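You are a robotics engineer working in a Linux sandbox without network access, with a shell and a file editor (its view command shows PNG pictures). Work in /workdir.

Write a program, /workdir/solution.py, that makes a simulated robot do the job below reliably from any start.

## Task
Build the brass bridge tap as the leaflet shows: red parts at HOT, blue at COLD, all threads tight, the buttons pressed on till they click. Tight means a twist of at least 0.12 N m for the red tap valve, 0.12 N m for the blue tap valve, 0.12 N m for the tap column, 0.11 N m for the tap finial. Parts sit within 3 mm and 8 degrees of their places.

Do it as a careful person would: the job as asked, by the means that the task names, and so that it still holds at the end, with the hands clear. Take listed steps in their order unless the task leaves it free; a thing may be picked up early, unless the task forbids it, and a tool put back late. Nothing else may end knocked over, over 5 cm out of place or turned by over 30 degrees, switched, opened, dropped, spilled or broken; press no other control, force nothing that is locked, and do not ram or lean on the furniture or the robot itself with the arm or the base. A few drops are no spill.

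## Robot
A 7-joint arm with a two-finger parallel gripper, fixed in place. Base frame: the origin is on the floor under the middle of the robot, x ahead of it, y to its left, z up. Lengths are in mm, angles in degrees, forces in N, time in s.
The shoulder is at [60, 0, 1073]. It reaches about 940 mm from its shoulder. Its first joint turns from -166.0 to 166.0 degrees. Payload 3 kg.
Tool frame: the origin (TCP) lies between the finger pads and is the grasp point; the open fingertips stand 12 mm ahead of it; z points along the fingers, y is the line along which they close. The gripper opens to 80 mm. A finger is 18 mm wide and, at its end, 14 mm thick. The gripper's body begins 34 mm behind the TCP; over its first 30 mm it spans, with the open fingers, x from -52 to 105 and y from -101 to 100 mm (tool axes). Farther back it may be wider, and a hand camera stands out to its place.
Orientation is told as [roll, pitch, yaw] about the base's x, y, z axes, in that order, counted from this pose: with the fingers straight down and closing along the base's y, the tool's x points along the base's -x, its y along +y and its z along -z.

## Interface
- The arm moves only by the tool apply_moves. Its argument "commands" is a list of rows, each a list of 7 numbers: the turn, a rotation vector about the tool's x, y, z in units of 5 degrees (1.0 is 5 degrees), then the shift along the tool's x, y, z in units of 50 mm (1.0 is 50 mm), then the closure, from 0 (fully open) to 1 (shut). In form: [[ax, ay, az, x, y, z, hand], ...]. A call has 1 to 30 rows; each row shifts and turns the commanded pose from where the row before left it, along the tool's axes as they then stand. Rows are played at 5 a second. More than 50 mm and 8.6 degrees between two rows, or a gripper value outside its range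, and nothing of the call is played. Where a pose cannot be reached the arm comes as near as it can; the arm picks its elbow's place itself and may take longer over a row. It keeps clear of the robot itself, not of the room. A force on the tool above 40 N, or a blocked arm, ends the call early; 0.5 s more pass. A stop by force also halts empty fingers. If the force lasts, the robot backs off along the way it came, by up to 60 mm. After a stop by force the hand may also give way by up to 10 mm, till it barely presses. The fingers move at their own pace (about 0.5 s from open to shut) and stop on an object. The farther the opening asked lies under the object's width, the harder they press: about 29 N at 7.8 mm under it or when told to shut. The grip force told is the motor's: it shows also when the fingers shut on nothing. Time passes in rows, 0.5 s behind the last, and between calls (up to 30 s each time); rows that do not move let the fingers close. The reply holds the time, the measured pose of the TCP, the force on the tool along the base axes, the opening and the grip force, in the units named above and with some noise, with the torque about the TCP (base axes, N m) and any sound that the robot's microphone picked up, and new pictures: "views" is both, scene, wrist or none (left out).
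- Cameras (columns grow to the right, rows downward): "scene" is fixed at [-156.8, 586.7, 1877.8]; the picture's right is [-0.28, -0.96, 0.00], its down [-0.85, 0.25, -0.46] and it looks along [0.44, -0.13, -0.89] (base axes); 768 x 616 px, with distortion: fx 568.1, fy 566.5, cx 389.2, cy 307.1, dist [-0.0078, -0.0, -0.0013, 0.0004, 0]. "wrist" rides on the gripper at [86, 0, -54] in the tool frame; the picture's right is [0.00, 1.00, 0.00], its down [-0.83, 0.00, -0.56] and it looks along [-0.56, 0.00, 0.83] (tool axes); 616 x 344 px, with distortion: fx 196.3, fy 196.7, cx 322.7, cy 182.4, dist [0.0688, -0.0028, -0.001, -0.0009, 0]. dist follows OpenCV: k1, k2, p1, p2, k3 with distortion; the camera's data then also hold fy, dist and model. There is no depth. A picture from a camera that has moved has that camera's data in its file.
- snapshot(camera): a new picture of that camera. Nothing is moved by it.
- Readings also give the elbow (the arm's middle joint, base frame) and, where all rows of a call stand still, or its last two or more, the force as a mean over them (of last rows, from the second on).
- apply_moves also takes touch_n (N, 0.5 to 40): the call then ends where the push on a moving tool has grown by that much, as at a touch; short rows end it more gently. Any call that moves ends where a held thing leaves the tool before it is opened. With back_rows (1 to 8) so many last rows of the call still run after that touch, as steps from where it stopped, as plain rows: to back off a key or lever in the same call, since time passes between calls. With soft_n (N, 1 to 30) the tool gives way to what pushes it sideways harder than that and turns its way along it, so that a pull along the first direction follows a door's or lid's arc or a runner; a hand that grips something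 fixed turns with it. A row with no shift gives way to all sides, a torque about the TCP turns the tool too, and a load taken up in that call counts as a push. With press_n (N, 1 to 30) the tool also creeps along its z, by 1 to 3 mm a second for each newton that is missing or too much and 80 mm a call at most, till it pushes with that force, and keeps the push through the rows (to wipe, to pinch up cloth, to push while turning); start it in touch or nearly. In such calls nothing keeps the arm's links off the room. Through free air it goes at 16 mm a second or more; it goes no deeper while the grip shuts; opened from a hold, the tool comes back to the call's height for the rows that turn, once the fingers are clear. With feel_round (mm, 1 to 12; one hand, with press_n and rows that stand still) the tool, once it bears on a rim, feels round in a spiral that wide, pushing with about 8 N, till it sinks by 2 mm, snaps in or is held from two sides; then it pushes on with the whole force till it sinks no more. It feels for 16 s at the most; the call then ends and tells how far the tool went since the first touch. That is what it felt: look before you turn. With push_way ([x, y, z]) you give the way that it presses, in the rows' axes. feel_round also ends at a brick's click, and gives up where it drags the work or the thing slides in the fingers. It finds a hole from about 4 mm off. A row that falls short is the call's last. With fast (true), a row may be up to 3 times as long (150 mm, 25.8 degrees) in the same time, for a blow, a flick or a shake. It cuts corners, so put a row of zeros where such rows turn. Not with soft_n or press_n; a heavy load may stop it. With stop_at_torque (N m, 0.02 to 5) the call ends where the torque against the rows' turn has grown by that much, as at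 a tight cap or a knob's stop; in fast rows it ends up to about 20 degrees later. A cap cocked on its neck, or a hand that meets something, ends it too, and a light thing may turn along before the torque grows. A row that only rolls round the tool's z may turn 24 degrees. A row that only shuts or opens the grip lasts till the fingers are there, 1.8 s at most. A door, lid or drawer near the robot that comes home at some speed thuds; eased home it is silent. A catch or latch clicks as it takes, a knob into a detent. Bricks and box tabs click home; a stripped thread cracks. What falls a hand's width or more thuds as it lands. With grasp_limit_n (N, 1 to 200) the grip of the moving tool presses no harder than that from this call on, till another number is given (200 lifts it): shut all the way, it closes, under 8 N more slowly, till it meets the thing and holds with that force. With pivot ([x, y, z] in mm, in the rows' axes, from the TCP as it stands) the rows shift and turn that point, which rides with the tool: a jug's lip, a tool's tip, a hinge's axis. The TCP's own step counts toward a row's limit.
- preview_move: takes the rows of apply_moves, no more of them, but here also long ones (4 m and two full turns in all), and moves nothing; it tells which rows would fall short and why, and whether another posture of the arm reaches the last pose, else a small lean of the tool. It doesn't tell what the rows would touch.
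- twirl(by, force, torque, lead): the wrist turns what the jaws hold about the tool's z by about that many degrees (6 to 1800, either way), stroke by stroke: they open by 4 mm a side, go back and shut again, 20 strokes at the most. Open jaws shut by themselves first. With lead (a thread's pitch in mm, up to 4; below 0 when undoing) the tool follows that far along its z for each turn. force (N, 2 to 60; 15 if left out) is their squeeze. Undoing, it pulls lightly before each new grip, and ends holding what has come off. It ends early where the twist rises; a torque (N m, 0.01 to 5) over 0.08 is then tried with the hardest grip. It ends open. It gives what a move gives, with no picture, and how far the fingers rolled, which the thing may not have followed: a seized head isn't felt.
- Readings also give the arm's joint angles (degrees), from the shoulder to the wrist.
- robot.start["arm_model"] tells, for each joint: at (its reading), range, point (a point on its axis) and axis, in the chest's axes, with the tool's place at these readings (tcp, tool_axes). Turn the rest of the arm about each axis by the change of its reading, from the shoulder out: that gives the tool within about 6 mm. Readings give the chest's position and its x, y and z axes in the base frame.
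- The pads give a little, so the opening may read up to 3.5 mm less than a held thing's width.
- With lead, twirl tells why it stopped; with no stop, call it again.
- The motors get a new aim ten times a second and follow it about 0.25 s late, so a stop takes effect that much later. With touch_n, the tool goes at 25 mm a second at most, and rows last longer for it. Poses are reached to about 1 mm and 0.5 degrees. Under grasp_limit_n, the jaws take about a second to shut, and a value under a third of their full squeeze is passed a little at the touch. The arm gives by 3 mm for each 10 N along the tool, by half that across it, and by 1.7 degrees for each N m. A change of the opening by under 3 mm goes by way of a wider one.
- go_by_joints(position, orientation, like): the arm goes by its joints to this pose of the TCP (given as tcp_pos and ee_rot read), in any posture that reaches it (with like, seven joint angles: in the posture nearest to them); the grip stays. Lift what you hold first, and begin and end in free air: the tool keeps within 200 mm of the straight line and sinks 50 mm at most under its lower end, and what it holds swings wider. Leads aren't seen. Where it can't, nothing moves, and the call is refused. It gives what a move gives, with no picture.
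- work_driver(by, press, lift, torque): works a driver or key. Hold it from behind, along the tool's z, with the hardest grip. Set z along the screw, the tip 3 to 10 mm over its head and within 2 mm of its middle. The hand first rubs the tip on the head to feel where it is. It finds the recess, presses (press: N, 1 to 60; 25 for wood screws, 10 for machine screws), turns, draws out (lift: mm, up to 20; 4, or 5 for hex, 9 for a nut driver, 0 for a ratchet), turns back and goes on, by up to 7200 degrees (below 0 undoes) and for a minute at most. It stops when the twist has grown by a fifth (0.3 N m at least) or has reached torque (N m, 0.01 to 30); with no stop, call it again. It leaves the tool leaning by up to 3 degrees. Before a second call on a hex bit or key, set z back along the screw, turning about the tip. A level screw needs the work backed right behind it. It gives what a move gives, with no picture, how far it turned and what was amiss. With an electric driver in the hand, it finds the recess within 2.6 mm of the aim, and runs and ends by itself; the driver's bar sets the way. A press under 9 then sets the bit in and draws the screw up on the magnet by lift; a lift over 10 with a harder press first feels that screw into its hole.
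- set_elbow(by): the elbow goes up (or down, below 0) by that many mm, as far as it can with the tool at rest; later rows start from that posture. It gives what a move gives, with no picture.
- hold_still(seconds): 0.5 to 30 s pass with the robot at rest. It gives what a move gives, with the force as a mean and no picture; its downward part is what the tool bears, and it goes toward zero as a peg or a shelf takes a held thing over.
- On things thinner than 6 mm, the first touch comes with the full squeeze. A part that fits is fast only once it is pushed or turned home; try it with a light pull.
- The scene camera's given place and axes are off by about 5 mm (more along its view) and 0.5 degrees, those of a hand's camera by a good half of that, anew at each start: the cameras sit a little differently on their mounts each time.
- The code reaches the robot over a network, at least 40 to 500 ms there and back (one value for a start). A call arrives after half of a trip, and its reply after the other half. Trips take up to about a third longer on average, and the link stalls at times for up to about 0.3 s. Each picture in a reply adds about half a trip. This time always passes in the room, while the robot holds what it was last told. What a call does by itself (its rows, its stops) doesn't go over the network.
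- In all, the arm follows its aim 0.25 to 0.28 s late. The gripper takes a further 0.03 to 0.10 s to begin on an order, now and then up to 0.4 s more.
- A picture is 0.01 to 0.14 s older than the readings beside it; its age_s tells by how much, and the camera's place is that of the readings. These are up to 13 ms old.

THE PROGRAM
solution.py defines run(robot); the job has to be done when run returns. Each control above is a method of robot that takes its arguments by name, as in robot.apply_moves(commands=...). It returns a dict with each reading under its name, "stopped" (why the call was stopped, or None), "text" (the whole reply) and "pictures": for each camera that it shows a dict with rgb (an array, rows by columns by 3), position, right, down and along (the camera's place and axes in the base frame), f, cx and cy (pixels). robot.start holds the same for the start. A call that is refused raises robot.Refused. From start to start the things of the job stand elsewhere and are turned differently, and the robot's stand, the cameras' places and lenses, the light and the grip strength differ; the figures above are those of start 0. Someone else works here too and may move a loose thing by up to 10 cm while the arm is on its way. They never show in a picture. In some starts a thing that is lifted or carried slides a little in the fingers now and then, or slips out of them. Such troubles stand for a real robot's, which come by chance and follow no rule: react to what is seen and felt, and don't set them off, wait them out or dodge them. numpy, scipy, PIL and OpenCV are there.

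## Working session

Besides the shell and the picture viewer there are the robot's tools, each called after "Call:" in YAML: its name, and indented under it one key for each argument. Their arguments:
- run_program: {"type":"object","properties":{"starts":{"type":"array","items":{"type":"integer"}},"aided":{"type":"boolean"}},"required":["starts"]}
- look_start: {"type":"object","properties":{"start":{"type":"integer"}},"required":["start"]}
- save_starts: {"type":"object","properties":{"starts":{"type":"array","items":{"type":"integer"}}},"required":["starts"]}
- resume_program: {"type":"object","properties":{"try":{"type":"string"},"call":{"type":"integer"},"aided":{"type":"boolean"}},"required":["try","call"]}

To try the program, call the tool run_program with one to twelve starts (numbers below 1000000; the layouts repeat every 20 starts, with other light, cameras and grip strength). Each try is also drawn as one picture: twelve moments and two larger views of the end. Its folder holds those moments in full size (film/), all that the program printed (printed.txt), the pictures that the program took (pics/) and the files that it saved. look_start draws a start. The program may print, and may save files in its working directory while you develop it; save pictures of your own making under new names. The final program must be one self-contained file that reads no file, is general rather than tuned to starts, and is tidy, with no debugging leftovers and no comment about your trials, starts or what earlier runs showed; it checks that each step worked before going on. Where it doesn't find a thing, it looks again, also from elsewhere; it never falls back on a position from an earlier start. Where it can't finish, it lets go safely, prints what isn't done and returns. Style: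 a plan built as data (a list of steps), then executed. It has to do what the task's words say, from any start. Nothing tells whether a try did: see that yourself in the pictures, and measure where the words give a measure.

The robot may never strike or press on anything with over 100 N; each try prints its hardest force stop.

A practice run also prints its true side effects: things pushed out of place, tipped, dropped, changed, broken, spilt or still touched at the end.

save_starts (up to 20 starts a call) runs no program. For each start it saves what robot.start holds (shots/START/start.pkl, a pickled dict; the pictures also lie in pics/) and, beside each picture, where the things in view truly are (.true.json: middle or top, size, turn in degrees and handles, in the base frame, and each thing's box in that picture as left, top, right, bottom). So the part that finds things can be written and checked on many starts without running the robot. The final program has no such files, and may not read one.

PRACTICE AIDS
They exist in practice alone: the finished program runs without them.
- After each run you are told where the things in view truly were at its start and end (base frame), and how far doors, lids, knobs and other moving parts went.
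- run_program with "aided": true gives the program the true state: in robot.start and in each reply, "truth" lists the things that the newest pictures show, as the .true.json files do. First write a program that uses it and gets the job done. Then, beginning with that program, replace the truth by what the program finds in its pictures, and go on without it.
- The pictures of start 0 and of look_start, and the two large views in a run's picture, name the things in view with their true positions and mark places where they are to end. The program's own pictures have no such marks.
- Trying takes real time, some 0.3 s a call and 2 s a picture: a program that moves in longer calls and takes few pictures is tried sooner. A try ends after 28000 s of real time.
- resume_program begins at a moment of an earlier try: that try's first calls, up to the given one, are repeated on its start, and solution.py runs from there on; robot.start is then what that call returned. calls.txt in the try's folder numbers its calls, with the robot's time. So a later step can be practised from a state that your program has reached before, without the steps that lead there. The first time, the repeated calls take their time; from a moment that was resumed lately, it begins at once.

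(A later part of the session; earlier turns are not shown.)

```bash
cd /workdir && wc -l src/* && cat src/a_head.py src/b_geometry.py src/c_parts.py
```

```text
   13 src/a_head.py
  268 src/b_geometry.py
  193 src/c_parts.py
  174 src/d_vision.py
  263 src/e_fit.py
  168 src/f_world.py
  154 src/g_arm.py
  272 src/h_plan.py
  174 src/i_hand.py
   90 src/j_survey.py
  245 src/k_job.py
 2014 total
"""Builds the brass bridge tap."""
import itertools
from collections import Counter
from dataclasses import dataclass, field
from functools import cached_property

import cv2
import numpy as np
from scipy import ndimage
from scipy.spatial import ConvexHull, cKDTree
from scipy.spatial.transform import Rotation


# ---------------------------------------------------------------- geometry

UP = np.array([0.0, 0.0, 1.0])


def vec(*values):
    return np.array(values, float)


def unit(v):
    v = np.asarray(v, float)
    return v / np.maximum(np.linalg.norm(v, axis=-1, keepdims=True), 1e-9)


def dot(a, b):
    return np.sum(a * b, axis=-1)


def turn(axis, degrees):
    """Rotation matrix about an axis."""
    return turns(unit(axis) * degrees)


def rot_z(degrees):
    return turn(UP, degrees)


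def swing(a, b):
    """Shortest rotation that takes direction a to direction b."""
    axis = np.cross(a, b)
    if np.linalg.norm(axis) < 1e-9:
        axis = np.cross(a, vec(0.6, 0.8, 0.01))
    return turn(axis, angle_between(a, b))


def turns(rotation_vectors):
    return Rotation.from_rotvec(rotation_vectors, degrees=True).as_matrix()


def angle_between(a, b):
    return np.degrees(np.arccos(np.clip(dot(unit(a), unit(b)), -1, 1)))


def wrap(degrees, period=360.0):
    return (degrees + period / 2) % period - period / 2


def heading(v):
    return np.degrees(np.arctan2(v[..., 1], v[..., 0]))


def level(degrees):
    """Horizontal unit vector with this heading."""
    return vec(np.cos(np.radians(degrees)), np.sin(np.radians(degrees)), 0)


def spread_directions(count):
    """Unit vectors spread evenly over the sphere."""
    z = np.linspace(1, -1, count)
    angles = np.arange(count) * np.pi * (3 - np.sqrt(5))
    ring = np.sqrt(1 - z * z)
    return np.stack([ring * np.cos(angles), ring * np.sin(angles), z], axis=1)


def ramp(values, middle, width):
    """Runs from -1 to 1 as the values pass the middle."""
    return np.clip((values - middle) / width, -1, 1)


class Pose:
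    """A rigid placement: position p in mm and rotation matrix R."""

    def __init__(self, p=(0, 0, 0), R=np.eye(3)):
        self.p = np.array(p, float)
        self.R = np.array(R, float)

    def __matmul__(self, other):
        return Pose(self.p + self.R @ other.p, self.R @ other.R)

    def inverse(self):
        return Pose(-self.R.T @ self.p, self.R.T)

    def to_world(self, points):
        return np.asarray(points, float) @ self.R.T + self.p

    def to_local(self, points):
        return (np.asarray(points, float) - self.p) @ self.R

    def moved(self, shift):
        return Pose(self.p + shift, self.R)

    def turned(self, R, about):
        return Pose(about + R @ (self.p - about), R @ self.R)

    def at(self, height):
        """The point on the own z axis at this height."""
        return self.p + height * self.axis

    def angle_to(self, other):
        return np.degrees(Rotation.from_matrix(self.R.T @ other.R).magnitude())

    @property
    def axis(self):
        return self.R[:, 2]

    @property
    def tilt(self):
        return angle_between(self.axis, UP)

    @property
    def yaw(self):
        return heading(swing(self.axis, UP) @ self.R[:, 0])


# ---------------------------------------------------------------- solids

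BRASS, WHITE, BLACK, RED, BLUE, WALNUT, WOOD = range(7)
SIGHT_LINES = spread_directions(150)


def subdivide(points, spacing):
    """A polyline with extra points, so that no piece is longer than spacing."""
    points = np.asarray(points, float)
    pieces = [np.linspace(a, b, int(np.ceil(np.linalg.norm(b - a) / spacing)), endpoint=False)
              for a, b in zip(points[:-1], points[1:])]
    return np.vstack(pieces + [points[-1:]])


def loft(outline, profile, spacing=2.0):
    """Vertex grid of a closed outline in xy that is scaled along a (scale, z) profile."""
    profile = subdivide(profile, spacing)
    xy = profile[:, None, :1] * outline[None]
    return np.dstack([xy, np.repeat(profile[:, 1:], len(outline), axis=1)])


def circle(count):
    angles = np.arange(count) * 2 * np.pi / count
    return np.stack([np.cos(angles), np.sin(angles)], axis=1)


def lathe(profile, spacing=2.0):
    """Turned solid; the (radius, z) profile runs up on the outside and down in a bore."""
    widest = max(radius for radius, _ in profile)
    return loft(circle(int(np.clip(widest * 3.5, 24, 56))), profile, spacing)


def hex_prism(profile):
    corners = circle(6)[:, ::-1][::-1] / np.cos(np.pi / 6)
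    return loft(subdivide(np.vstack([corners, corners[:1]]), 0.2)[:-1], profile)


def slab(length, width, bottom, top, spacing=4.0):
    """A box round the z axis."""
    corners = vec((1, -1), (1, 1), (-1, 1), (-1, -1), (1, -1)) * (length, width) / 2
    size = max(length, width) / 2
    profile = [(0, bottom), (size, bottom), (size, top), (0, top)]
    return loft(subdivide(corners, spacing)[:-1] / size, profile, spacing)


def tube(path, radius):
    """A round tube along a path in the xz plane, given as (x, z) points."""
    path = np.insert(subdivide(path, 2.0), 1, 0, axis=1)
    side = vec(0, 1, 0)
    normal = np.cross(side, unit(np.gradient(path, axis=0)))
    ring = circle(28) * radius
    return path[:, None] + ring[None, :, :1] * normal[:, None] + ring[None, :, 1:] * side


class Shape:
    """A solid made of (material, vertex grid) skins, ready to yield its contours in a view."""

    def __init__(self, skins, voxel=0.6):
        edges, faces = zip(*(self._edges_and_faces(grid, material) for material, grid in skins))
        self.mid, self.tangent, self.n1, self.n2, self.crease, self.material = map(
            np.concatenate, zip(*edges))
        self.points, self.normals, self.point_material, self.area = map(np.concatenate, zip(*faces))
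        corners = np.vstack([grid.reshape(-1, 3) for _, grid in skins])
        self.low, self.high = corners.min(0), corners.max(0)
        self.centre = (self.low + self.high) / 2
        self.radius = np.linalg.norm(corners - self.centre, axis=1).max()
        self.hull = corners[ConvexHull(corners).vertices]
        self.pieces = [grid[row:row + 5, ::max(1, grid.shape[1] // 60)].reshape(-1, 3)
                       for material, grid in skins if material < WALNUT for row in range(0, len(grid) - 1, 4)]
        self.voxel = voxel
        self.shell = self._voxelise(skins)

    @staticmethod
    def _edges_and_faces(grid, material):
        following = np.roll(grid, -1, axis=1)
        cross = np.cross(following[1:] - grid[:-1], grid[1:] - following[:-1])
        normal = unit(cross)
        centre = (grid[:-1] + grid[1:] + following[:-1] + following[1:]) / 4
        above = np.concatenate([normal, normal[-1:]])
        below = np.concatenate([normal[:1], normal])
        rings = ((grid + following) / 2, following - grid, below, above)
        ribs = ((grid[:-1] + grid[1:]) / 2, grid[1:] - grid[:-1], np.roll(normal, 1, axis=1), normal)
        mid, tangent, n1, n2 = (np.concatenate([a.reshape(-1, 3), b.reshape(-1, 3)])
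                                for a, b in zip(rings, ribs))
        crease = dot(n1, n2) < np.cos(np.radians(33))
        keep = (dot(n1, n2) < 0.99999) & (np.linalg.norm(tangent, axis=1) > 0.2)
        edges = (mid[keep], unit(tangent[keep]), n1[keep], n2[keep], crease[keep],
                 np.full(keep.sum(), material))
        area = np.linalg.norm(cross, axis=-1).ravel() / 2
        return edges, (centre.reshape(-1, 3), normal.reshape(-1, 3), np.full(len(area), material), area)

    def _voxelise(self, skins):
        """Marks a layer of cells just under the surface: enough to stop a ray."""
        shell = np.zeros(((self.high - self.low) / self.voxel).astype(int) + 3, bool)
        for _, grid in skins:
            following = np.roll(grid, -1, axis=1)
            normal = unit(np.cross(following[1:] - grid[:-1], grid[1:] - following[:-1]))
            for a, b in itertools.product(np.linspace(0.1, 0.9, 5), repeat=2):
                lower = grid[:-1] * (1 - a) + following[:-1] * a
                upper = grid[1:] * (1 - a) + following[1:] * a
                for depth in (1.0, 1.8):
                    inner = lower * (1 - b) + upper * b - normal * depth * self.voxel
                    shell[self._cells(inner, shell.shape)] = True
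        shell[[0, -1]] = shell[:, [0, -1]] = shell[:, :, [0, -1]] = False
        return shell

    def _cells(self, points, size):
        cells = np.clip(((points - self.low) / self.voxel + 1).astype(int), 0, np.array(size) - 1)
        return cells[..., 0], cells[..., 1], cells[..., 2]

    def blocks(self, points, eye):
        """Which points this solid hides from the eye; all in the solid's own frame."""
        way = unit(eye - points)
        way[way == 0] = 1e-9
        a, b = (self.low - points) / way, (self.high - points) / way
        enter = np.maximum(np.minimum(a, b).max(1), 0)
        leave = np.minimum(np.maximum(a, b).min(1), np.linalg.norm(eye - points, axis=1))
        hidden = np.zeros(len(points), bool)
        near = np.flatnonzero(leave > enter)
        if len(near):
            steps = np.arange(0, (leave - enter)[near].max(), 1.3 * self.voxel)
            run = np.minimum(enter[near, None] + steps, leave[near, None])
            samples = points[near, None] + run[..., None] * way[near, None]
            hidden[near] = self.shell[self._cells(samples, self.shell.shape)].any(1)
        return hidden

    def contours(self, eye, limit):
        """Visible outline and crease points with their normals across the line of sight."""
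        sight = eye - self.mid
        front1, front2 = dot(self.n1, sight) > 0, dot(self.n2, sight) > 0
        outline = front1 != front2
        index = np.flatnonzero(outline | (front1 & self.crease))
        if len(index) > limit:
            index = index[np.linspace(0, len(index) - 1, limit).astype(int)]
        sight, outward = unit(sight[index]), unit(self.n1[index] + self.n2[index])
        across = unit(np.cross(self.tangent[index], sight))
        across *= np.where(dot(across, outward) < 0, -1, 1)[:, None]
        grazing = unit(outward - dot(outward, sight)[:, None] * sight)
        normal = np.where(self.crease[index, None], across, grazing)
        seen = ~self.blocks(self.mid[index] + outward * self.voxel * 0.7, eye)
        index = index[seen]
        return self.mid[index], normal[seen], self.material[index], outline[index]

    @cached_property
    def patches(self):
        """Surface samples, their materials and the area that each shows along every sight line."""
        count = int(np.clip(self.radius * 7, 130, 420))
        total = np.cumsum(self.area)
        index = np.searchsorted(total, (np.arange(count) + np.arange(count) * 0.618034 % 1) / count * total[-1])
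        points, normals = self.points[index], self.normals[index]
        shown = np.maximum(SIGHT_LINES @ normals.T, 0) * total[-1] / count
        for areas, line in zip(shown, SIGHT_LINES):
            areas[self.blocks(points + normals * self.voxel, line * 1e4)] = 0
        return points.astype(np.float32), self.point_material[index], shown.astype(np.float32)
# ---------------------------------------------------------------- the kit's shapes

POST_SPACING = 85.0
RIM_HEIGHT = 90.0
BASE_SIZE = (270.0, 110.0, 24.0)
LABEL_PLACES = {RED: vec(-85.5, -43, 24), BLUE: vec(85.5, -43, 24)}
BOARD_SIZE = (250.0, 200.0, 12.0)
PEG_PLACE = vec(-80, 70, 12)
BLOCK_SIZE = (150.0, 180.0, 18.0)
LEAFLET_WIDTH = 420.0
SPOUT_PATH = [(14, 16.9), (37, 16.2), (46, 15.6), (52, 16), (57, 17.7), (61.5, 21), (69.9, 31.9),
              (78.7, 45.1), (84, 52), (89, 56.2), (94, 58.2), (100, 59.3), (114.7, 60.7),
              (120.5, 60), (125.5, 57.8), (130, 54.2), (134, 49.3), (140.5, 37.8), (145, 28)]


def bridge_skins():
    cup = [(16.2, 58), (18.1, 68), (18.1, 90), (9.4, 90), (9.4, 70)]
    post = lathe([(26, 24), (26, 26), (14.8, 31.5), (12.5, 37), (13.4, 46)] + cup)
    return [(BRASS, post - (POST_SPACING, 0, 0)), (BRASS, post + (POST_SPACING, 0, 0)),
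            (BRASS, lathe([(0, 45), (7.8, 46), (12.7, 50.5)] + cup)),
            (BRASS, tube([(-72, 56.5), (-13, 56.5)], 8.2)), (BRASS, tube([(13, 56.5), (72, 56.5)], 8.2))]


def body_shape():
    plate = [(WALNUT, slab(BASE_SIZE[0] - 1, BASE_SIZE[1] - 1, 0, BASE_SIZE[2] - 0.5))]
    labels = [(colour, slab(50, 18, -0.4, 0) + place) for colour, place in LABEL_PLACES.items()]
    return Shape(bridge_skins() + plate + labels, voxel=1.2)


def seat_shape():
    return Shape([(WHITE, lathe([(4.9, 0), (8, 0), (9, 1), (9, 11), (8, 12), (4.9, 12), (4.9, 0)]))])


def valve_shape(colour):
    return Shape([(BRASS, lathe([(0, 0), (7.2, 0), (8.2, 1), (8.2, 9)])),
                  (BRASS, hex_prism([(8, 9), (11, 9), (11, 21), (8, 21)])),
                  (colour, lathe([(8.9, 21), (8.9, 26.8), (4.4, 26.8)])),
                  (BRASS, lathe([(4.4, 26.8), (4.4, 56.8), (3.6, 57.8), (0, 57.8)]))])


def cover_shape():
    return Shape([(BRASS, lathe([(14, 0), (17.4, 0), (18.1, 1.6), (17.4, 3), (17.4, 12), (17, 15.8),
                                 (15.7, 19.8), (13.3, 23.4), (10.6, 25.5), (10.6, 27), (5, 27),
                                 (5, 22), (14, 16), (14, 0)]))])


def handle_shape():
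    arm = lathe([(3.8, 9), (3.4, 14), (3.7, 18), (5.3, 21), (6, 23.5), (5.3, 26), (3, 28), (0, 28.5)])
    hub = lathe([(4.9, 0), (10.8, 0), (10.8, 15.8), (4.9, 15.8), (4.9, 0)])
    return Shape([(BRASS, hub)] + [
        (BRASS, Pose((0, 0, 8), rot_z(90 * k) @ turn(vec(0, 1, 0), 90)).to_world(arm)) for k in range(4)])


def button_shape(colour):
    return Shape([(BRASS, lathe([(4.6, 8), (4.6, 0), (10.9, 0), (10.9, 3), (10.5, 3)])),
                  (colour, lathe([(10.5, 3), (10.5, 11), (9.4, 13.2), (6.9, 14.7), (3.5, 15.7), (0, 16)]))])


def column_shape():
    return Shape([(BRASS, lathe([(0, 0), (8, 0), (8, 8.8), (16.4, 8.8), (16.4, 12.2), (11.8, 16.4),
                                 (11.6, 29.7), (13.2, 33.1), (11.4, 37.9), (11.2, 54.1), (14.7, 57.9),
                                 (14.7, 63), (6.1, 63), (6.1, 117.5), (4, 118.3), (3.8, 128),
                                 (0, 128)]))], voxel=0.8)


def seal_shape():
    return Shape([(BLACK, lathe([(6.9, 0), (13.8, 0), (13.8, 8.6), (6.9, 8.6), (6.9, 0)]))])


def spout_shape():
    hub = lathe([(7, 0), (14.2, 0), (14.2, 2), (16.2, 9.2), (17.6, 18.2), (16.3, 26.8), (14.2, 34),
                 (14.2, 36.4), (7, 36.4), (7, 0)])
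    nozzle = Pose((145.8, 0, 25), turn(vec(0, 1, 0), -22)).to_world(
        lathe([(0, 0), (9.6, 0), (9.6, 7.5), (7.5, 8.5)]))
    return Shape([(BRASS, hub), (BRASS, tube(SPOUT_PATH, 7.5)), (BRASS, nozzle)], voxel=0.9)


def finial_shape():
    return Shape([(BRASS, lathe([(4, 9), (4, 0), (12.7, 0), (12.7, 10.6), (8.7, 14.7), (4.5, 18.9),
                                 (5, 21), (7.1, 24.3), (7.9, 27.4), (7.3, 29.7), (5.9, 31.8),
                                 (3.2, 34), (0, 35)]))])


def board_shape(length, width, height):
    return Shape([(WOOD, slab(length, width, 0, height))], voxel=2.0)


def leaflet_shape():
    """The leaning sheet and its foot, both behind its lower edge on the x axis."""
    sheet = slab(LEAFLET_WIDTH, 307, -2, 0) + (0, 153.5, 0)
    foot = slab(LEAFLET_WIDTH, 170, 0, 2, spacing=10) + (0, 88, 0)
    return Shape([(WHITE, sheet @ turn(vec(1, 0, 0), 60).T), (WHITE, foot)], voxel=3.0)


@dataclass
class Grip:
    """A band for the pads to close across: its ends, its width, and the room that they need round it."""
    start: np.ndarray
    end: np.ndarray
    width: float
    flats: tuple = ()
    clear_width: float = 0.0

    @property
    def middle(self):
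        return (self.start + self.end) / 2

    def covered(self, tool):
        """How many mm of the band lie between the pads."""
        x, _, z = tool.to_local(np.linspace(self.start, self.end, 24)).T
        return np.mean((np.abs(x) < 8) & (z > -8) & (z < 11.8)) * np.linalg.norm(self.end - self.start)


def band(bottom, top, width, **details):
    return Grip(bottom * UP, top * UP, width, **details)


@dataclass(eq=False)
class Kind:
    """What is known of a sort of thing.

    Its colours give it away in pictures, near its height anchor. It looks the same after a turn by
    period (0: by any turn), and also upside down if it flips. Let go, it rights itself from a
    tilt of up to steady. For fitting it is held by its first grip with the TCP at held_at.
    """
    name: str
    shape: Shape
    count: int = 1
    colours: tuple = (BRASS,)
    anchor: float = 0.0
    period: float = 0.0
    flips: bool = False
    steady: float = 0.0
    held_at: np.ndarray = None
    grips: list = ()
    rest: np.ndarray = field(default_factory=lambda: np.eye(3))


def valve_kind(name, colour):
    return Kind(name, valve_shape(colour), 1, (colour, BRASS), 24, period=60, steady=6, held_at=27.5 * UP,
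                grips=[band(9, 21, 22, flats=range(0, 360, 60), clear_width=26), band(9, 21, 24),
                       band(32, 52, 8.8, clear_width=16)])


def button_kind(name, colour):
    return Kind(name, button_shape(colour), 1, (colour,), 10, steady=30, held_at=15 * UP, grips=[band(0, 11, 21.4)])


SEAT = Kind("seat", seat_shape(), 2, (WHITE,), 6, flips=True, steady=30, held_at=17 * UP, grips=[band(1, 11, 18)])
RED_VALVE, BLUE_VALVE = valve_kind("red valve", RED), valve_kind("blue valve", BLUE)
COVER = Kind("cover", cover_shape(), 2, (BRASS,), 13, steady=35, held_at=19.5 * UP, grips=[band(1, 16, 35)])
HANDLE = Kind("handle", handle_shape(), 2, (BRASS,), 8, period=90, flips=True, steady=45, held_at=15 * UP,
              grips=[band(3, 13, 27, flats=range(45, 360, 90), clear_width=44)])
RED_BUTTON, BLUE_BUTTON = button_kind("red button", RED), button_kind("blue button", BLUE)
COLUMN = Kind("column", column_shape(), 1, (BRASS,), 30, steady=3, held_at=99 * UP,
              grips=[band(88, 110, 12.2), band(68, 88, 12.2), band(39, 53, 23)])
SEAL = Kind("seal", seal_shape(), 2, (BLACK,), 4.3, flips=True, steady=45, held_at=14.5 * UP,
            grips=[band(0, 8.6, 27.6)])
SPOUT = Kind("spout", spout_shape(), 1, (BRASS,), 18, period=360, steady=4, held_at=vec(70, 0, 37.5),
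             grips=[Grip(vec(63, 0, 22), vec(77, 0, 42), 15), Grip(vec(28, 0, 16.3), vec(48, 0, 16), 15),
                    band(28, 36.4, 32, flats=(-20, 0, 20, 160, 180, 200))],
             rest=turn(vec(0, 1, 0), 10))
FINIAL = Kind("finial", finial_shape(), 1, (BRASS,), 10, steady=28, held_at=15 * UP, grips=[band(0, 10.6, 25.4)])
PARTS = [SEAT, RED_VALVE, BLUE_VALVE, COVER, HANDLE, RED_BUTTON, BLUE_BUTTON, COLUMN, SEAL, SPOUT, FINIAL]

BODY = Kind("body", body_shape(), period=360)
BRIDGE = Shape(bridge_skins(), voxel=1.2)
LEAFLET = Kind("leaflet", leaflet_shape(), period=360)
BOARD = Kind("parts board", board_shape(*BOARD_SIZE), period=180)
BLOCK = Kind("parts block", board_shape(*BLOCK_SIZE), period=180)
PEG = Kind("peg", Shape([(WOOD, lathe([(6, 0), (6, 28), (0, 28)]))]))


@dataclass(eq=False)
class Thing:
    kind: Kind
    pose: Pose
    match: float = 1.0

    @property
    def shape(self):
        return self.kind.shape

    @property
    def centre(self):
        return self.pose.to_world(self.shape.centre)

    @property
    def surface(self):
        return self.pose.to_world(self.shape.points)

    def near(self, point, distance):
        return np.linalg.norm(self.centre - point) < self.shape.radius + distance
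```

```bash
cd /workdir && cat src/d_vision.py src/e_fit.py
```

```text
# ---------------------------------------------------------------- pictures

def finger_pieces(opening):
    """Convex point sets that enclose the two fingers, in the tool's frame."""
    gap = opening / 2
    tip = [(x, gap + y, z) for x in (-10, 10) for y in (-0.5, 15) for z in (-9, 13)]
    link = [(x, gap + y, z) for x in (-12, 12)
            for y, z in ((2, -8), (17, -8), (2, -22), (29, -30), (2, -48), (29, -48))]
    return [np.array(piece) * (1, side, 1) for piece in (tip, link) for side in (-1, 1)]


@dataclass
class Camera:
    """The correction of a camera's given place, and the table wood's colour as it sees it."""
    mount: Pose = field(default_factory=Pose)
    wood: np.ndarray = None


class View:
    """A picture with its camera, and per pixel the evidence for and against each material."""

    def __init__(self, picture, camera, tool=None, opening=None):
        self.rgb = np.ascontiguousarray(picture["rgb"])
        self.size = vec(self.rgb.shape[1], self.rgb.shape[0])
        self.matrix = np.array([[picture["f"], 0, picture["cx"]],
                                [0, picture.get("fy", picture["f"]), picture["cy"]], [0, 0, 1]])
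        self.distortion = np.array(picture.get("dist", np.zeros(5)), float)
        axes = np.column_stack([picture["right"], picture["down"], picture["along"]])
        self.given = Pose(picture["position"], Rotation.from_matrix(axes).as_matrix())
        self.camera, self.tool, self.opening = camera, tool, opening

    @property
    def pose(self):
        return self.given @ self.camera.mount

    @property
    def eye(self):
        return self.given.to_world(self.camera.mount.p)

    def project(self, points):
        """Pixels in the picture as taken; points behind the camera land outside it."""
        local = self.pose.to_local(points)
        x, y = np.moveaxis(np.clip(local[..., :2] / np.maximum(local[..., 2:], 1e-3), -2.2, 2.2), -1, 0)
        k1, k2, p1, p2, k3 = self.distortion
        r2 = x * x + y * y
        gain = 1 + r2 * (k1 + r2 * (k2 + r2 * k3))
        bent = np.stack([x * gain + 2 * p1 * x * y + p2 * (r2 + 2 * x * x),
                         y * gain + 2 * p2 * x * y + p1 * (r2 + 2 * y * y)], axis=-1)
        return np.where(local[..., 2:] > 1, bent * np.diag(self.matrix)[:2] + self.matrix[:2, 2], -1e3)

    def project_flat(self, points):
        """Pixels in the undistorted maps."""
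        lens = (self.pose.R @ self.matrix.T).astype(np.float32)
        rays = (points - self.eye.astype(np.float32)) @ lens
        return rays[..., :2] / np.maximum(rays[..., 2:], np.float32(1))

    def cells(self, points):
        """Flat indices into the maps; all that is out of view lands on their empty border."""
        pixels = self.project_flat(points) + np.float32(0.5)
        height, width = self.rgb.shape[:2]
        return (np.clip(pixels[..., 1], 0, height - 1).astype(np.int32) * width
                + np.clip(pixels[..., 0], 0, width - 1).astype(np.int32))

    def undistort(self, image):
        return cv2.undistort(image, self.matrix, self.distortion)

    def colours(self):
        """Per pixel the logarithms of brightness, of red to green and of green to blue."""
        logs = np.log(cv2.GaussianBlur(self.undistort(self.rgb.astype(np.float32)), (0, 0), 0.6) + 4)
        return np.dstack([logs.mean(2), logs[..., 0] - logs[..., 1], logs[..., 1] - logs[..., 2]])

    def silhouette(self, pieces, pose, margin=0.0):
        """Mask of convex pieces at a pose, widened by a margin in mm."""
        mask = np.zeros(self.rgb.shape[:2], np.uint8)
        seen_from = self.pose.inverse() @ pose
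        for piece in pieces:
            local = seen_from.to_world(piece)
            local = local[local[:, 2] > 8]
            if len(local):
                pixels = np.clip(local @ self.matrix[:2].T / local[:, 2:], -4000, 4000)
                outline = cv2.convexHull(np.round(pixels).astype(np.int32))
                cv2.fillConvexPoly(mask, outline, 1)
                rim = round(margin * self.matrix[0, 0] / local[:, 2].mean())
                if rim:
                    cv2.polylines(mask, [outline], True, 1, 2 * rim)
        return mask > 0

    @cached_property
    def open(self):
        """Where the maps show the room rather than the fingers or nothing."""
        shown = self.undistort(np.full(self.rgb.shape[:2], 255, np.uint8)) == 255
        shown[[0, -1]] = shown[:, [0, -1]] = False
        if self.tool is not None:
            shown &= ~self.silhouette(finger_pieces(self.opening), self.tool)
        return shown

    @cached_property
    def evidence(self):
        """One map a material, from -100 to 100, judged against the wood round each pixel."""
        colours = self.colours()
        offset = colours - (wood_colour([self]) if self.camera.wood is None else self.camera.wood)
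        offset = offset.astype(np.float32)
        coarse = offset[::4, ::4]
        woody = self.open[::4, ::4] * (np.abs(coarse) < (0.75, 0.07, 0.1)).all(2).astype(np.float32)
        local = (cv2.GaussianBlur(coarse * woody[..., None], (0, 0), 9)
                 / (cv2.GaussianBlur(woody, (0, 0), 9)[..., None] + 0.03))
        light, red, yellow = cv2.split(offset - cv2.resize(local, offset.shape[1::-1]))
        redness = ramp(red - 0.5 * np.maximum(yellow, 0), 0.27, 0.08)
        blueness = ramp(-yellow, 0.43, 0.08)
        grey = np.minimum.reduce([ramp(-yellow, 0.11, 0.06), ramp(-red, 0.04, 0.05), -blueness])
        golden = ramp(yellow + 0.1 * np.clip(light, -0.8, 0.4), 0.075, 0.055)
        gleam = np.minimum(ramp(light, 0.2, 0.1), 0)
        maps = np.empty((7, *light.shape), np.float32)
        maps[BRASS] = np.minimum(np.maximum(golden, np.minimum(gleam, ramp(yellow, -0.2, 0.05))), -redness)
        maps[WHITE] = np.minimum(grey, ramp(light, -0.5, 0.2))
        maps[BLACK] = np.minimum(np.maximum(grey, ramp(-light, 1.1, 0.3) * (red < 0.05)), ramp(-light, 0.3, 0.2))
        maps[RED], maps[BLUE] = redness, blueness
        maps[WALNUT] = np.minimum.reduce([ramp(-light, 0.38, 0.15), ramp(red - 0.4 * yellow, 0.085, 0.04),
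                                          -golden])
        maps[WOOD] = np.minimum.reduce([ramp(light, -0.7, 0.2), -grey, -golden, -maps[WALNUT], -redness,
                                        -blueness])
        return (maps * np.where(maps > 0, 100, 60) * self.open).astype(np.int8)

    def explain(self, thing, margin=2.0):
        """Wipes a known thing from the evidence, so that it counts neither for nor against others."""
        covered = self.silhouette(thing.shape.pieces, thing.pose, margin)
        self.evidence[:, covered] = 0
        self.open[covered] = False

    def forget(self):
        """Undoes every explain."""
        self.__dict__.pop("evidence", None)
        self.__dict__.pop("open", None)

    def shows(self, points):
        return self.open.ravel()[self.cells(points)]


def wood_colour(views):
    """The commonest colour among the bright, yellowish pixels."""
    pixels = np.vstack([view.colours()[::3, ::3][view.open[::3, ::3]] for view in views])
    pixels = pixels[pixels[:, 2] > np.percentile(pixels[:, 2], 55)]
    return np.median(pixels[pixels[:, 0] > np.percentile(pixels[:, 0], 35)], axis=0)


class Grid:
    """A square of level cells round a point; rows run along y and columns along x."""

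    def __init__(self, middle, reach, cell):
        self.cell = cell
        self.count = int(2 * reach / cell) + 1
        self.origin = np.asarray(middle[:2], float) - reach

    def place(self, row, column):
        return self.origin + np.stack([column, row], axis=-1) * self.cell

    def index(self, points):
        cells = np.clip((points[..., :2] - self.origin) / self.cell + 0.5, 0, self.count - 1).astype(np.int32)
        return cells[..., 1], cells[..., 0]

    def mosaic(self, views, z, maps, fewest=1.0):
        """The views' mean of some maps over the level z, and how many views show each cell."""
        total, seen = 0, 0
        for view in views:
            frame = np.column_stack([vec(self.cell, 0, 0), vec(0, self.cell, 0), vec(*self.origin, z) - view.eye])
            homography = view.matrix @ view.pose.R.T @ frame
            layers = [cv2.warpPerspective(layer.astype(np.float32), homography, (self.count, self.count),
                                          flags=cv2.INTER_LINEAR | cv2.WARP_INVERSE_MAP)
                      for layer in (view.open, *maps(view))]
            steps = np.arange(self.count, dtype=np.float32)
            ahead = homography[2, 0] * steps + homography[2, 1] * steps[:, None] + homography[2, 2] > 1
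            shown = ahead & (layers[0] > 0.99)
            total, seen = total + np.array(layers[1:]) * shown, seen + shown.astype(np.float32)
        return total / np.maximum(seen, fewest), seen
# ---------------------------------------------------------------- fitting shapes to pictures

SLIDE = np.eye(6)[:, :2]
SLIDE_AND_SPIN = np.eye(6)[:, [0, 1, 5]]
UPRIGHT = np.eye(6)[:, [0, 1, 2, 5]]
FREE = np.eye(6)


@dataclass
class Edges:
    """Contour points of a thing in a view, and how many pixels off the picture's edges lie."""
    points: np.ndarray
    normals: np.ndarray
    scale: np.ndarray
    offset: np.ndarray
    strength: np.ndarray


def measure_edges(thing, view, reach, others=()):
    shape, pose = thing.shape, thing.pose
    points, normals, materials, outline = shape.contours(pose.to_local(view.eye),
                                                         int(np.clip(shape.radius * 9, 200, 700)))
    points, normals = pose.to_world(points), normals @ pose.R.T
    pixels = view.project(points)
    keep = view.shows(points) & np.all((pixels > reach + 3) & (pixels < view.size - reach - 4), axis=1)
    for other in others:
        if other is not thing:
            keep[keep] = ~other.shape.blocks(other.pose.to_local(points[keep] + normals[keep] * 0.5),
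                                             other.pose.to_local(view.eye))
    if not keep.any():
        return None
    points, normals, pixels = points[keep], normals[keep], pixels[keep]
    outward = view.project(points + normals) - pixels
    across, scale = unit(outward)[:, None], np.linalg.norm(outward, axis=1)
    steps = np.arange(-reach - 1, reach + 1.01, 0.5)
    line = pixels[:, None] + steps[:, None] * across
    profile = sum(np.sqrt(cv2.remap(view.rgb, (line + side * across[..., ::-1] * (1, -1)).astype(np.float32),
                                    None, cv2.INTER_LINEAR), dtype=np.float32) for side in (-1, 0, 1)) / 3
    slope = profile[:, 2:] - profile[:, :-2]
    grey = slope.mean(-1, keepdims=True)
    contrast = np.sqrt(grey[..., 0] ** 2 + 6 * ((slope - grey) ** 2).sum(-1))
    steps = steps[1:-1]
    inner, outer = (view.evidence.ravel()[
        view.cells(points[:, None] + normals[:, None] * ((steps + side) / scale[:, None])[..., None])
        + materials[keep, None] * view.open.size].astype(float) for side in (-2, 2))
    fitting = np.exp(outline[keep, None] * (inner - outer) / 160)
    best = np.clip((contrast * fitting * np.exp(-0.5 * (steps / reach) ** 2)).argmax(1), 1, len(steps) - 2)
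    before, peak, after = (contrast[np.arange(len(best)), best + k] for k in (-1, 0, 1))
    offset = steps[best] + 0.5 * np.clip(0.5 * (before - after) / np.minimum(before - 2 * peak + after, -1e-6), -1, 1)
    strength = np.clip(peak / 0.8, 0, 1) ** 2 * (peak >= before) * (peak >= after)
    return Edges(points, normals, scale, offset, strength)


def fit_edges(things, views, freedoms, reaches=(3, 2, 2, 1.5, 1.5), others=(), camera=None):
    """Moves the things as one, in the ways given, till their contours lie on the pictures' edges.

    With a camera, its mount is corrected along with them. Tells the share of contours that match.
    """
    count = freedoms.shape[1]
    match = 0.0
    for reach in reaches:
        centre = things[0].centre
        rows, offsets, strengths = [], [], []
        for thing, view in itertools.product(things, views):
            edges = measure_edges(thing, view, reach, [*things, *others])
            if edges is None:
                continue
            levers = np.radians(np.cross(edges.points - centre, edges.normals))
            row = np.hstack([edges.normals, levers]) @ freedoms
            if camera is not None:
                levers = np.radians(np.cross(edges.points - view.eye, edges.normals))
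                row = np.hstack([row, -edges.normals @ view.pose.R, -levers @ view.pose.R])
            rows.append(row * edges.scale[:, None])
            offsets.append(edges.offset)
            strengths.append(edges.strength)
        if not rows:
            return 0.0
        rows, offsets, strengths = np.vstack(rows), np.concatenate(offsets), np.concatenate(strengths)
        match = np.mean(strengths * np.exp(-offsets ** 2))
        weighted = rows.T * strengths / (1 + (3 * offsets / reach) ** 2)
        step = np.linalg.solve(weighted @ rows + 0.05 * np.eye(rows.shape[1]), weighted @ offsets)
        motion = freedoms @ step[:count]
        for thing in things:
            thing.pose = thing.pose.turned(turns(motion[3:]), centre).moved(motion[:3])
        if camera is not None:
            camera.mount = camera.mount @ Pose(step[-6:-3], turns(step[-3:]))
    return match


class Witnesses:
    """The views that show a place best, for scoring what may stand there."""

    def __init__(self, views, place, most=5, spread=9.0):
        ring = place + spread * vec((0, 0, 0), (1, 0, 0), (-1, 0, 0), (0, 1, 0), (0, -1, 0))
        weights = np.array([view.shows(ring).mean() / np.linalg.norm(view.eye - place) for view in views])
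        order = [i for i in np.argsort(-weights)[:most] if weights[i] > 0]
        self.views = [views[i] for i in order]
        self.weights = weights[order] / max(weights[order].sum(), 1e-9)
        self.place = place

    def areas(self, shape, positions, rotations):
        """For each pose, the area in mm2 that agrees less that which does not, and all in view."""
        points, materials, shown = shape.patches
        rotations = np.asarray(rotations, np.float32)
        placed = points @ rotations.transpose(0, 2, 1) + np.asarray(positions, np.float32)[:, None]
        net, whole = np.zeros(len(placed)), np.zeros(len(placed))
        for view, weight in zip(self.views, self.weights):
            area = shown[np.argmax((view.eye - self.place) @ rotations @ SIGHT_LINES.T, axis=1)]
            cells = view.cells(placed)
            net += weight / 100 * dot(area, view.evidence.ravel()[cells + materials * view.open.size])
            whole += weight * dot(area, view.open.ravel()[cells])
        return net, whole

    def area(self, thing):
        return self.areas(thing.shape, [thing.pose.p], [thing.pose.R])[0][0]

    def agreement(self, thing):
        """From -1 to 1, how well the visible part of a thing has the colours that it should."""
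        net, whole = self.areas(thing.shape, [thing.pose.p], [thing.pose.R])
        return net[0] / max(whole[0], 40.0)

    def on_wood(self):
        """The share of a ring round the place that shows wood or brass, as the table does."""
        ring = self.place + np.insert(circle(24) * 25, 2, 0, axis=1)
        return sum(weight * np.mean(view.evidence[[WOOD, WALNUT, BRASS]].reshape(3, -1)[:, view.cells(ring)].max(0) > 0)
                   for view, weight in zip(self.views, self.weights))

    def climb(self, shape, pose, floor, spread=1.0, rounds=7, freedoms=FREE):
        """Improves a pose by trying ever closer ones round it; gives its score and the pose."""
        sizes = np.where(freedoms[3:].any(0), min(14, 260 / shape.radius), 3.5) * spread
        noise = np.random.default_rng(0).standard_normal((rounds, 24, len(sizes))) * sizes @ freedoms.T
        centre, R = pose.to_world(shape.centre), pose.R
        for number, draws in enumerate(noise):
            steps = np.vstack([np.zeros(6), draws, -draws]) * 0.78 ** number
            rotations = turns(steps[:, 3:]) @ R
            positions = centre + steps[:, :3] - rotations @ shape.centre
            sunk = floor - positions[:, 2] - (rotations[:, 2] @ shape.patches[0].T).min(1)
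            scores = self.areas(shape, positions, rotations)[0] - 15 * np.maximum(sunk - 1, 0)
            step = steps[np.argsort(-scores)[:6]].mean(0)
            centre, R = centre + step[:3], turns(step[3:]) @ R
        pose = Pose(centre - R @ shape.centre, R)
        return self.areas(shape, [pose.p], [R])[0][0], pose

    def rate(self, kind, options, others=()):
        """Fits each (pose, freedoms) to the edges; gives the things, their matches and their merits."""
        things = [Thing(kind, pose) for pose, _ in options]
        matches = np.array([fit_edges([thing], self.views, freedoms, (2.5, 2, 1.5, 1.5), others)
                            for thing, (_, freedoms) in zip(things, options)])
        areas = np.array([self.area(thing) for thing in things])
        return things, matches, areas / max(areas.max(), 100) + 1.5 * matches


def attitudes(kind):
    """Rotations that cover the ways in which a part can stand, lean or lie."""
    if kind is SPOUT:
        tips = [turn(vec(0, 1, 0), 7)] + [turn(vec(1, 0, 0), roll) for roll in (-100, -75, 75, 100)]
        return np.array([rot_z(yaw) @ tip for tip in tips for yaw in range(0, 360, 8)])
    if kind.shape.radius > 30 and not kind.flips:
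        tilts, step = (0, 88, 102), 10
    else:
        tilts, step = ((0, 30, 55, 90) if kind.flips else (0, 35, 70, 100, 130, 180)), 30
    spins = range(0, 90, 18) if kind is HANDLE else (0,)
    return np.array([turn(level(way), tilt) @ rot_z(spin) for tilt in tilts for spin in spins
                     for way in (range(0, 360, step) if tilt % 180 else (0,))])


def guesses(kind, witnesses, floor, count):
    """The best few clearly different poses of a part at the witnesses' place, with their scores."""
    rotations = attitudes(kind)
    positions = witnesses.place - rotations[:, :, 2] * kind.anchor
    clearance = positions[:, 2] + (rotations[:, 2] @ kind.shape.patches[0].T).min(1) - floor
    options = [positions + UP * (support - clearance)[:, None] for support in (0, 12, 22)]
    positions, rotations = np.vstack(options), np.tile(rotations, (3, 1, 1))
    scores = witnesses.areas(kind.shape, positions, rotations)[0]
    chosen = []
    for i in np.argsort(-scores):
        pose = Pose(positions[i], rotations[i])
        differ = (pose.angle_to if kind is SPOUT else lambda other: angle_between(pose.axis, other.axis))
        if all(differ(other) > 50 for _, other in chosen):
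            chosen.append((scores[i], pose))
            if len(chosen) == count:
                break
    return chosen


def match_pattern(grid, layers, patterns, reach, yaws):
    """Best level placement of a pattern: one function of its own x and y for each layer."""
    steps = np.arange(-round(reach / grid.cell), round(reach / grid.cell) + 1) * grid.cell
    east, north = np.meshgrid(steps, steps)
    best = (-np.inf, None, None)
    for yaw in yaws:
        c, s = level(yaw)[:2]
        kernels = [pattern(c * east + s * north, c * north - s * east).astype(np.float32) for pattern in patterns]
        scores = sum(cv2.filter2D(layer, -1, kernel, borderType=cv2.BORDER_CONSTANT)
                     for layer, kernel in zip(layers, kernels)) / sum(np.abs(k).sum() for k in kernels)
        cell = np.unravel_index(scores.argmax(), scores.shape)
        if scores[cell] > best[0]:
            best = (scores[cell], grid.place(*cell), yaw)
    return best


def outside(x, y, length, width):
    """How far points lie outside a rectangle; negative inside."""
    return np.maximum(np.abs(x) - length / 2, np.abs(y) - width / 2)


def spot_body(views, grid, floor):
    """A dark plate ringed by pale wood; the score and the pose, save for a half turn."""
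    layers, _ = grid.mosaic(views, floor + BASE_SIZE[2], lambda view: view.evidence[[WALNUT]] / 100)
    plate = lambda x, y: (outside(x, y, *BASE_SIZE[:2]) < 0) - 1.0 * (np.abs(outside(x, y, *BASE_SIZE[:2]) - 22) < 14)
    walnut = np.where(layers[0] == 0, 0.15, (layers[0] + 0.6) / 1.6).astype(np.float32)
    score, place, yaw = match_pattern(grid, [walnut], [plate], 190, range(0, 180, 5))
    return score, Pose((*place, floor), rot_z(yaw))


def face_labels(pose, views):
    """The body's pose or its half turn, whichever has the red and the blue label in their places."""
    patch = np.array(list(itertools.product(range(-24, 25, 4), range(-8, 9, 4), [0])))

    def labels(candidate):
        return sum(np.maximum(view.evidence[colour].ravel()[view.cells(candidate.to_world(patch + place))], 0).sum()
                   for colour, place in LABEL_PLACES.items() for view in views)
    return max(pose, pose @ Pose(R=rot_z(180)), key=labels)


def spot_leaflet(views, grid, floor, robot_place):
    """Its lower edge is a strip of paper with wood in front of it and beside it."""
    layers, _ = grid.mosaic(views, floor + 3, lambda view: view.evidence[[WHITE, WOOD]] / 100)
    paper = lambda x, y: 1.5 * (outside(x, y - 15, LEAFLET_WIDTH, 30) < 0)
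    wood = lambda x, y: (1.0 * (outside(x, y + 12, LEAFLET_WIDTH, 24) < 0)
                         + 4.0 * (outside(np.abs(x) - LEAFLET_WIDTH / 2 - 22, y, 40, 16) < 0) - paper(x, y))
    away = round(heading(vec(*grid.place(grid.count / 2, grid.count / 2), 0) - robot_place)) - 90
    score, place, yaw = match_pattern(grid, layers, [paper, wood], 260, range(away - 60, away + 61, 3))
    return score, Pose((*place, floor), rot_z(yaw))


def spot_board(views, grid, floor, size):
    """A board's top is lighter than the shadow along its foot."""
    def rims(view):
        light = view.colours()[..., 0]
        return [np.clip(light - cv2.GaussianBlur(light, (0, 0), 4), -0.1, 0.05) * 10]
    layers, _ = grid.mosaic(views, floor + size[2] - 2, rims)
    band = lambda x, y: (1.0 * (np.abs(outside(x, y, *size[:2]) + 5) < 3)
                         - (np.abs(outside(x, y, *size[:2]) - 2) < 3))
    score, place, yaw = match_pattern(grid, layers, [band], np.hypot(*size[:2]) / 2 + 8, np.arange(0, 180, 2.5))
    return score, Pose((*place, floor), rot_z(yaw))


def spot_colours(views, grid, floor):
    """(colour, place) for each small patch over the table on whose colour the views agree."""
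    colours, heights = [BRASS, WHITE, BLACK, RED, BLUE], (6, 14, 24, 34, 46)
    shares = lambda view: np.maximum(view.evidence[colours], 0) / 100
    volume = np.array([grid.mosaic(views, floor + height, shares, 2.0)[0] for height in heights])
    blurred = lambda mm: ndimage.gaussian_filter(volume, (0, 0, mm / grid.cell, mm / grid.cell))
    volume = blurred(4) - blurred(24) * np.where(np.equal(colours, BRASS), 0, 2.0)[:, None, None]
    seeds = []
    for colour, layers in zip(colours, volume.swapaxes(0, 1)):
        best = layers.max(0)
        peaks = (best == ndimage.maximum_filter(best, int(22 / grid.cell))) & (best > 0.2)
        for row, column in np.argwhere(peaks & (best > 0.45 * (colour == BRASS))):
            z = floor + heights[layers[:, row, column].argmax()]
            seeds.append((colour, vec(*grid.place(row, column), z)))
    return seeds
```

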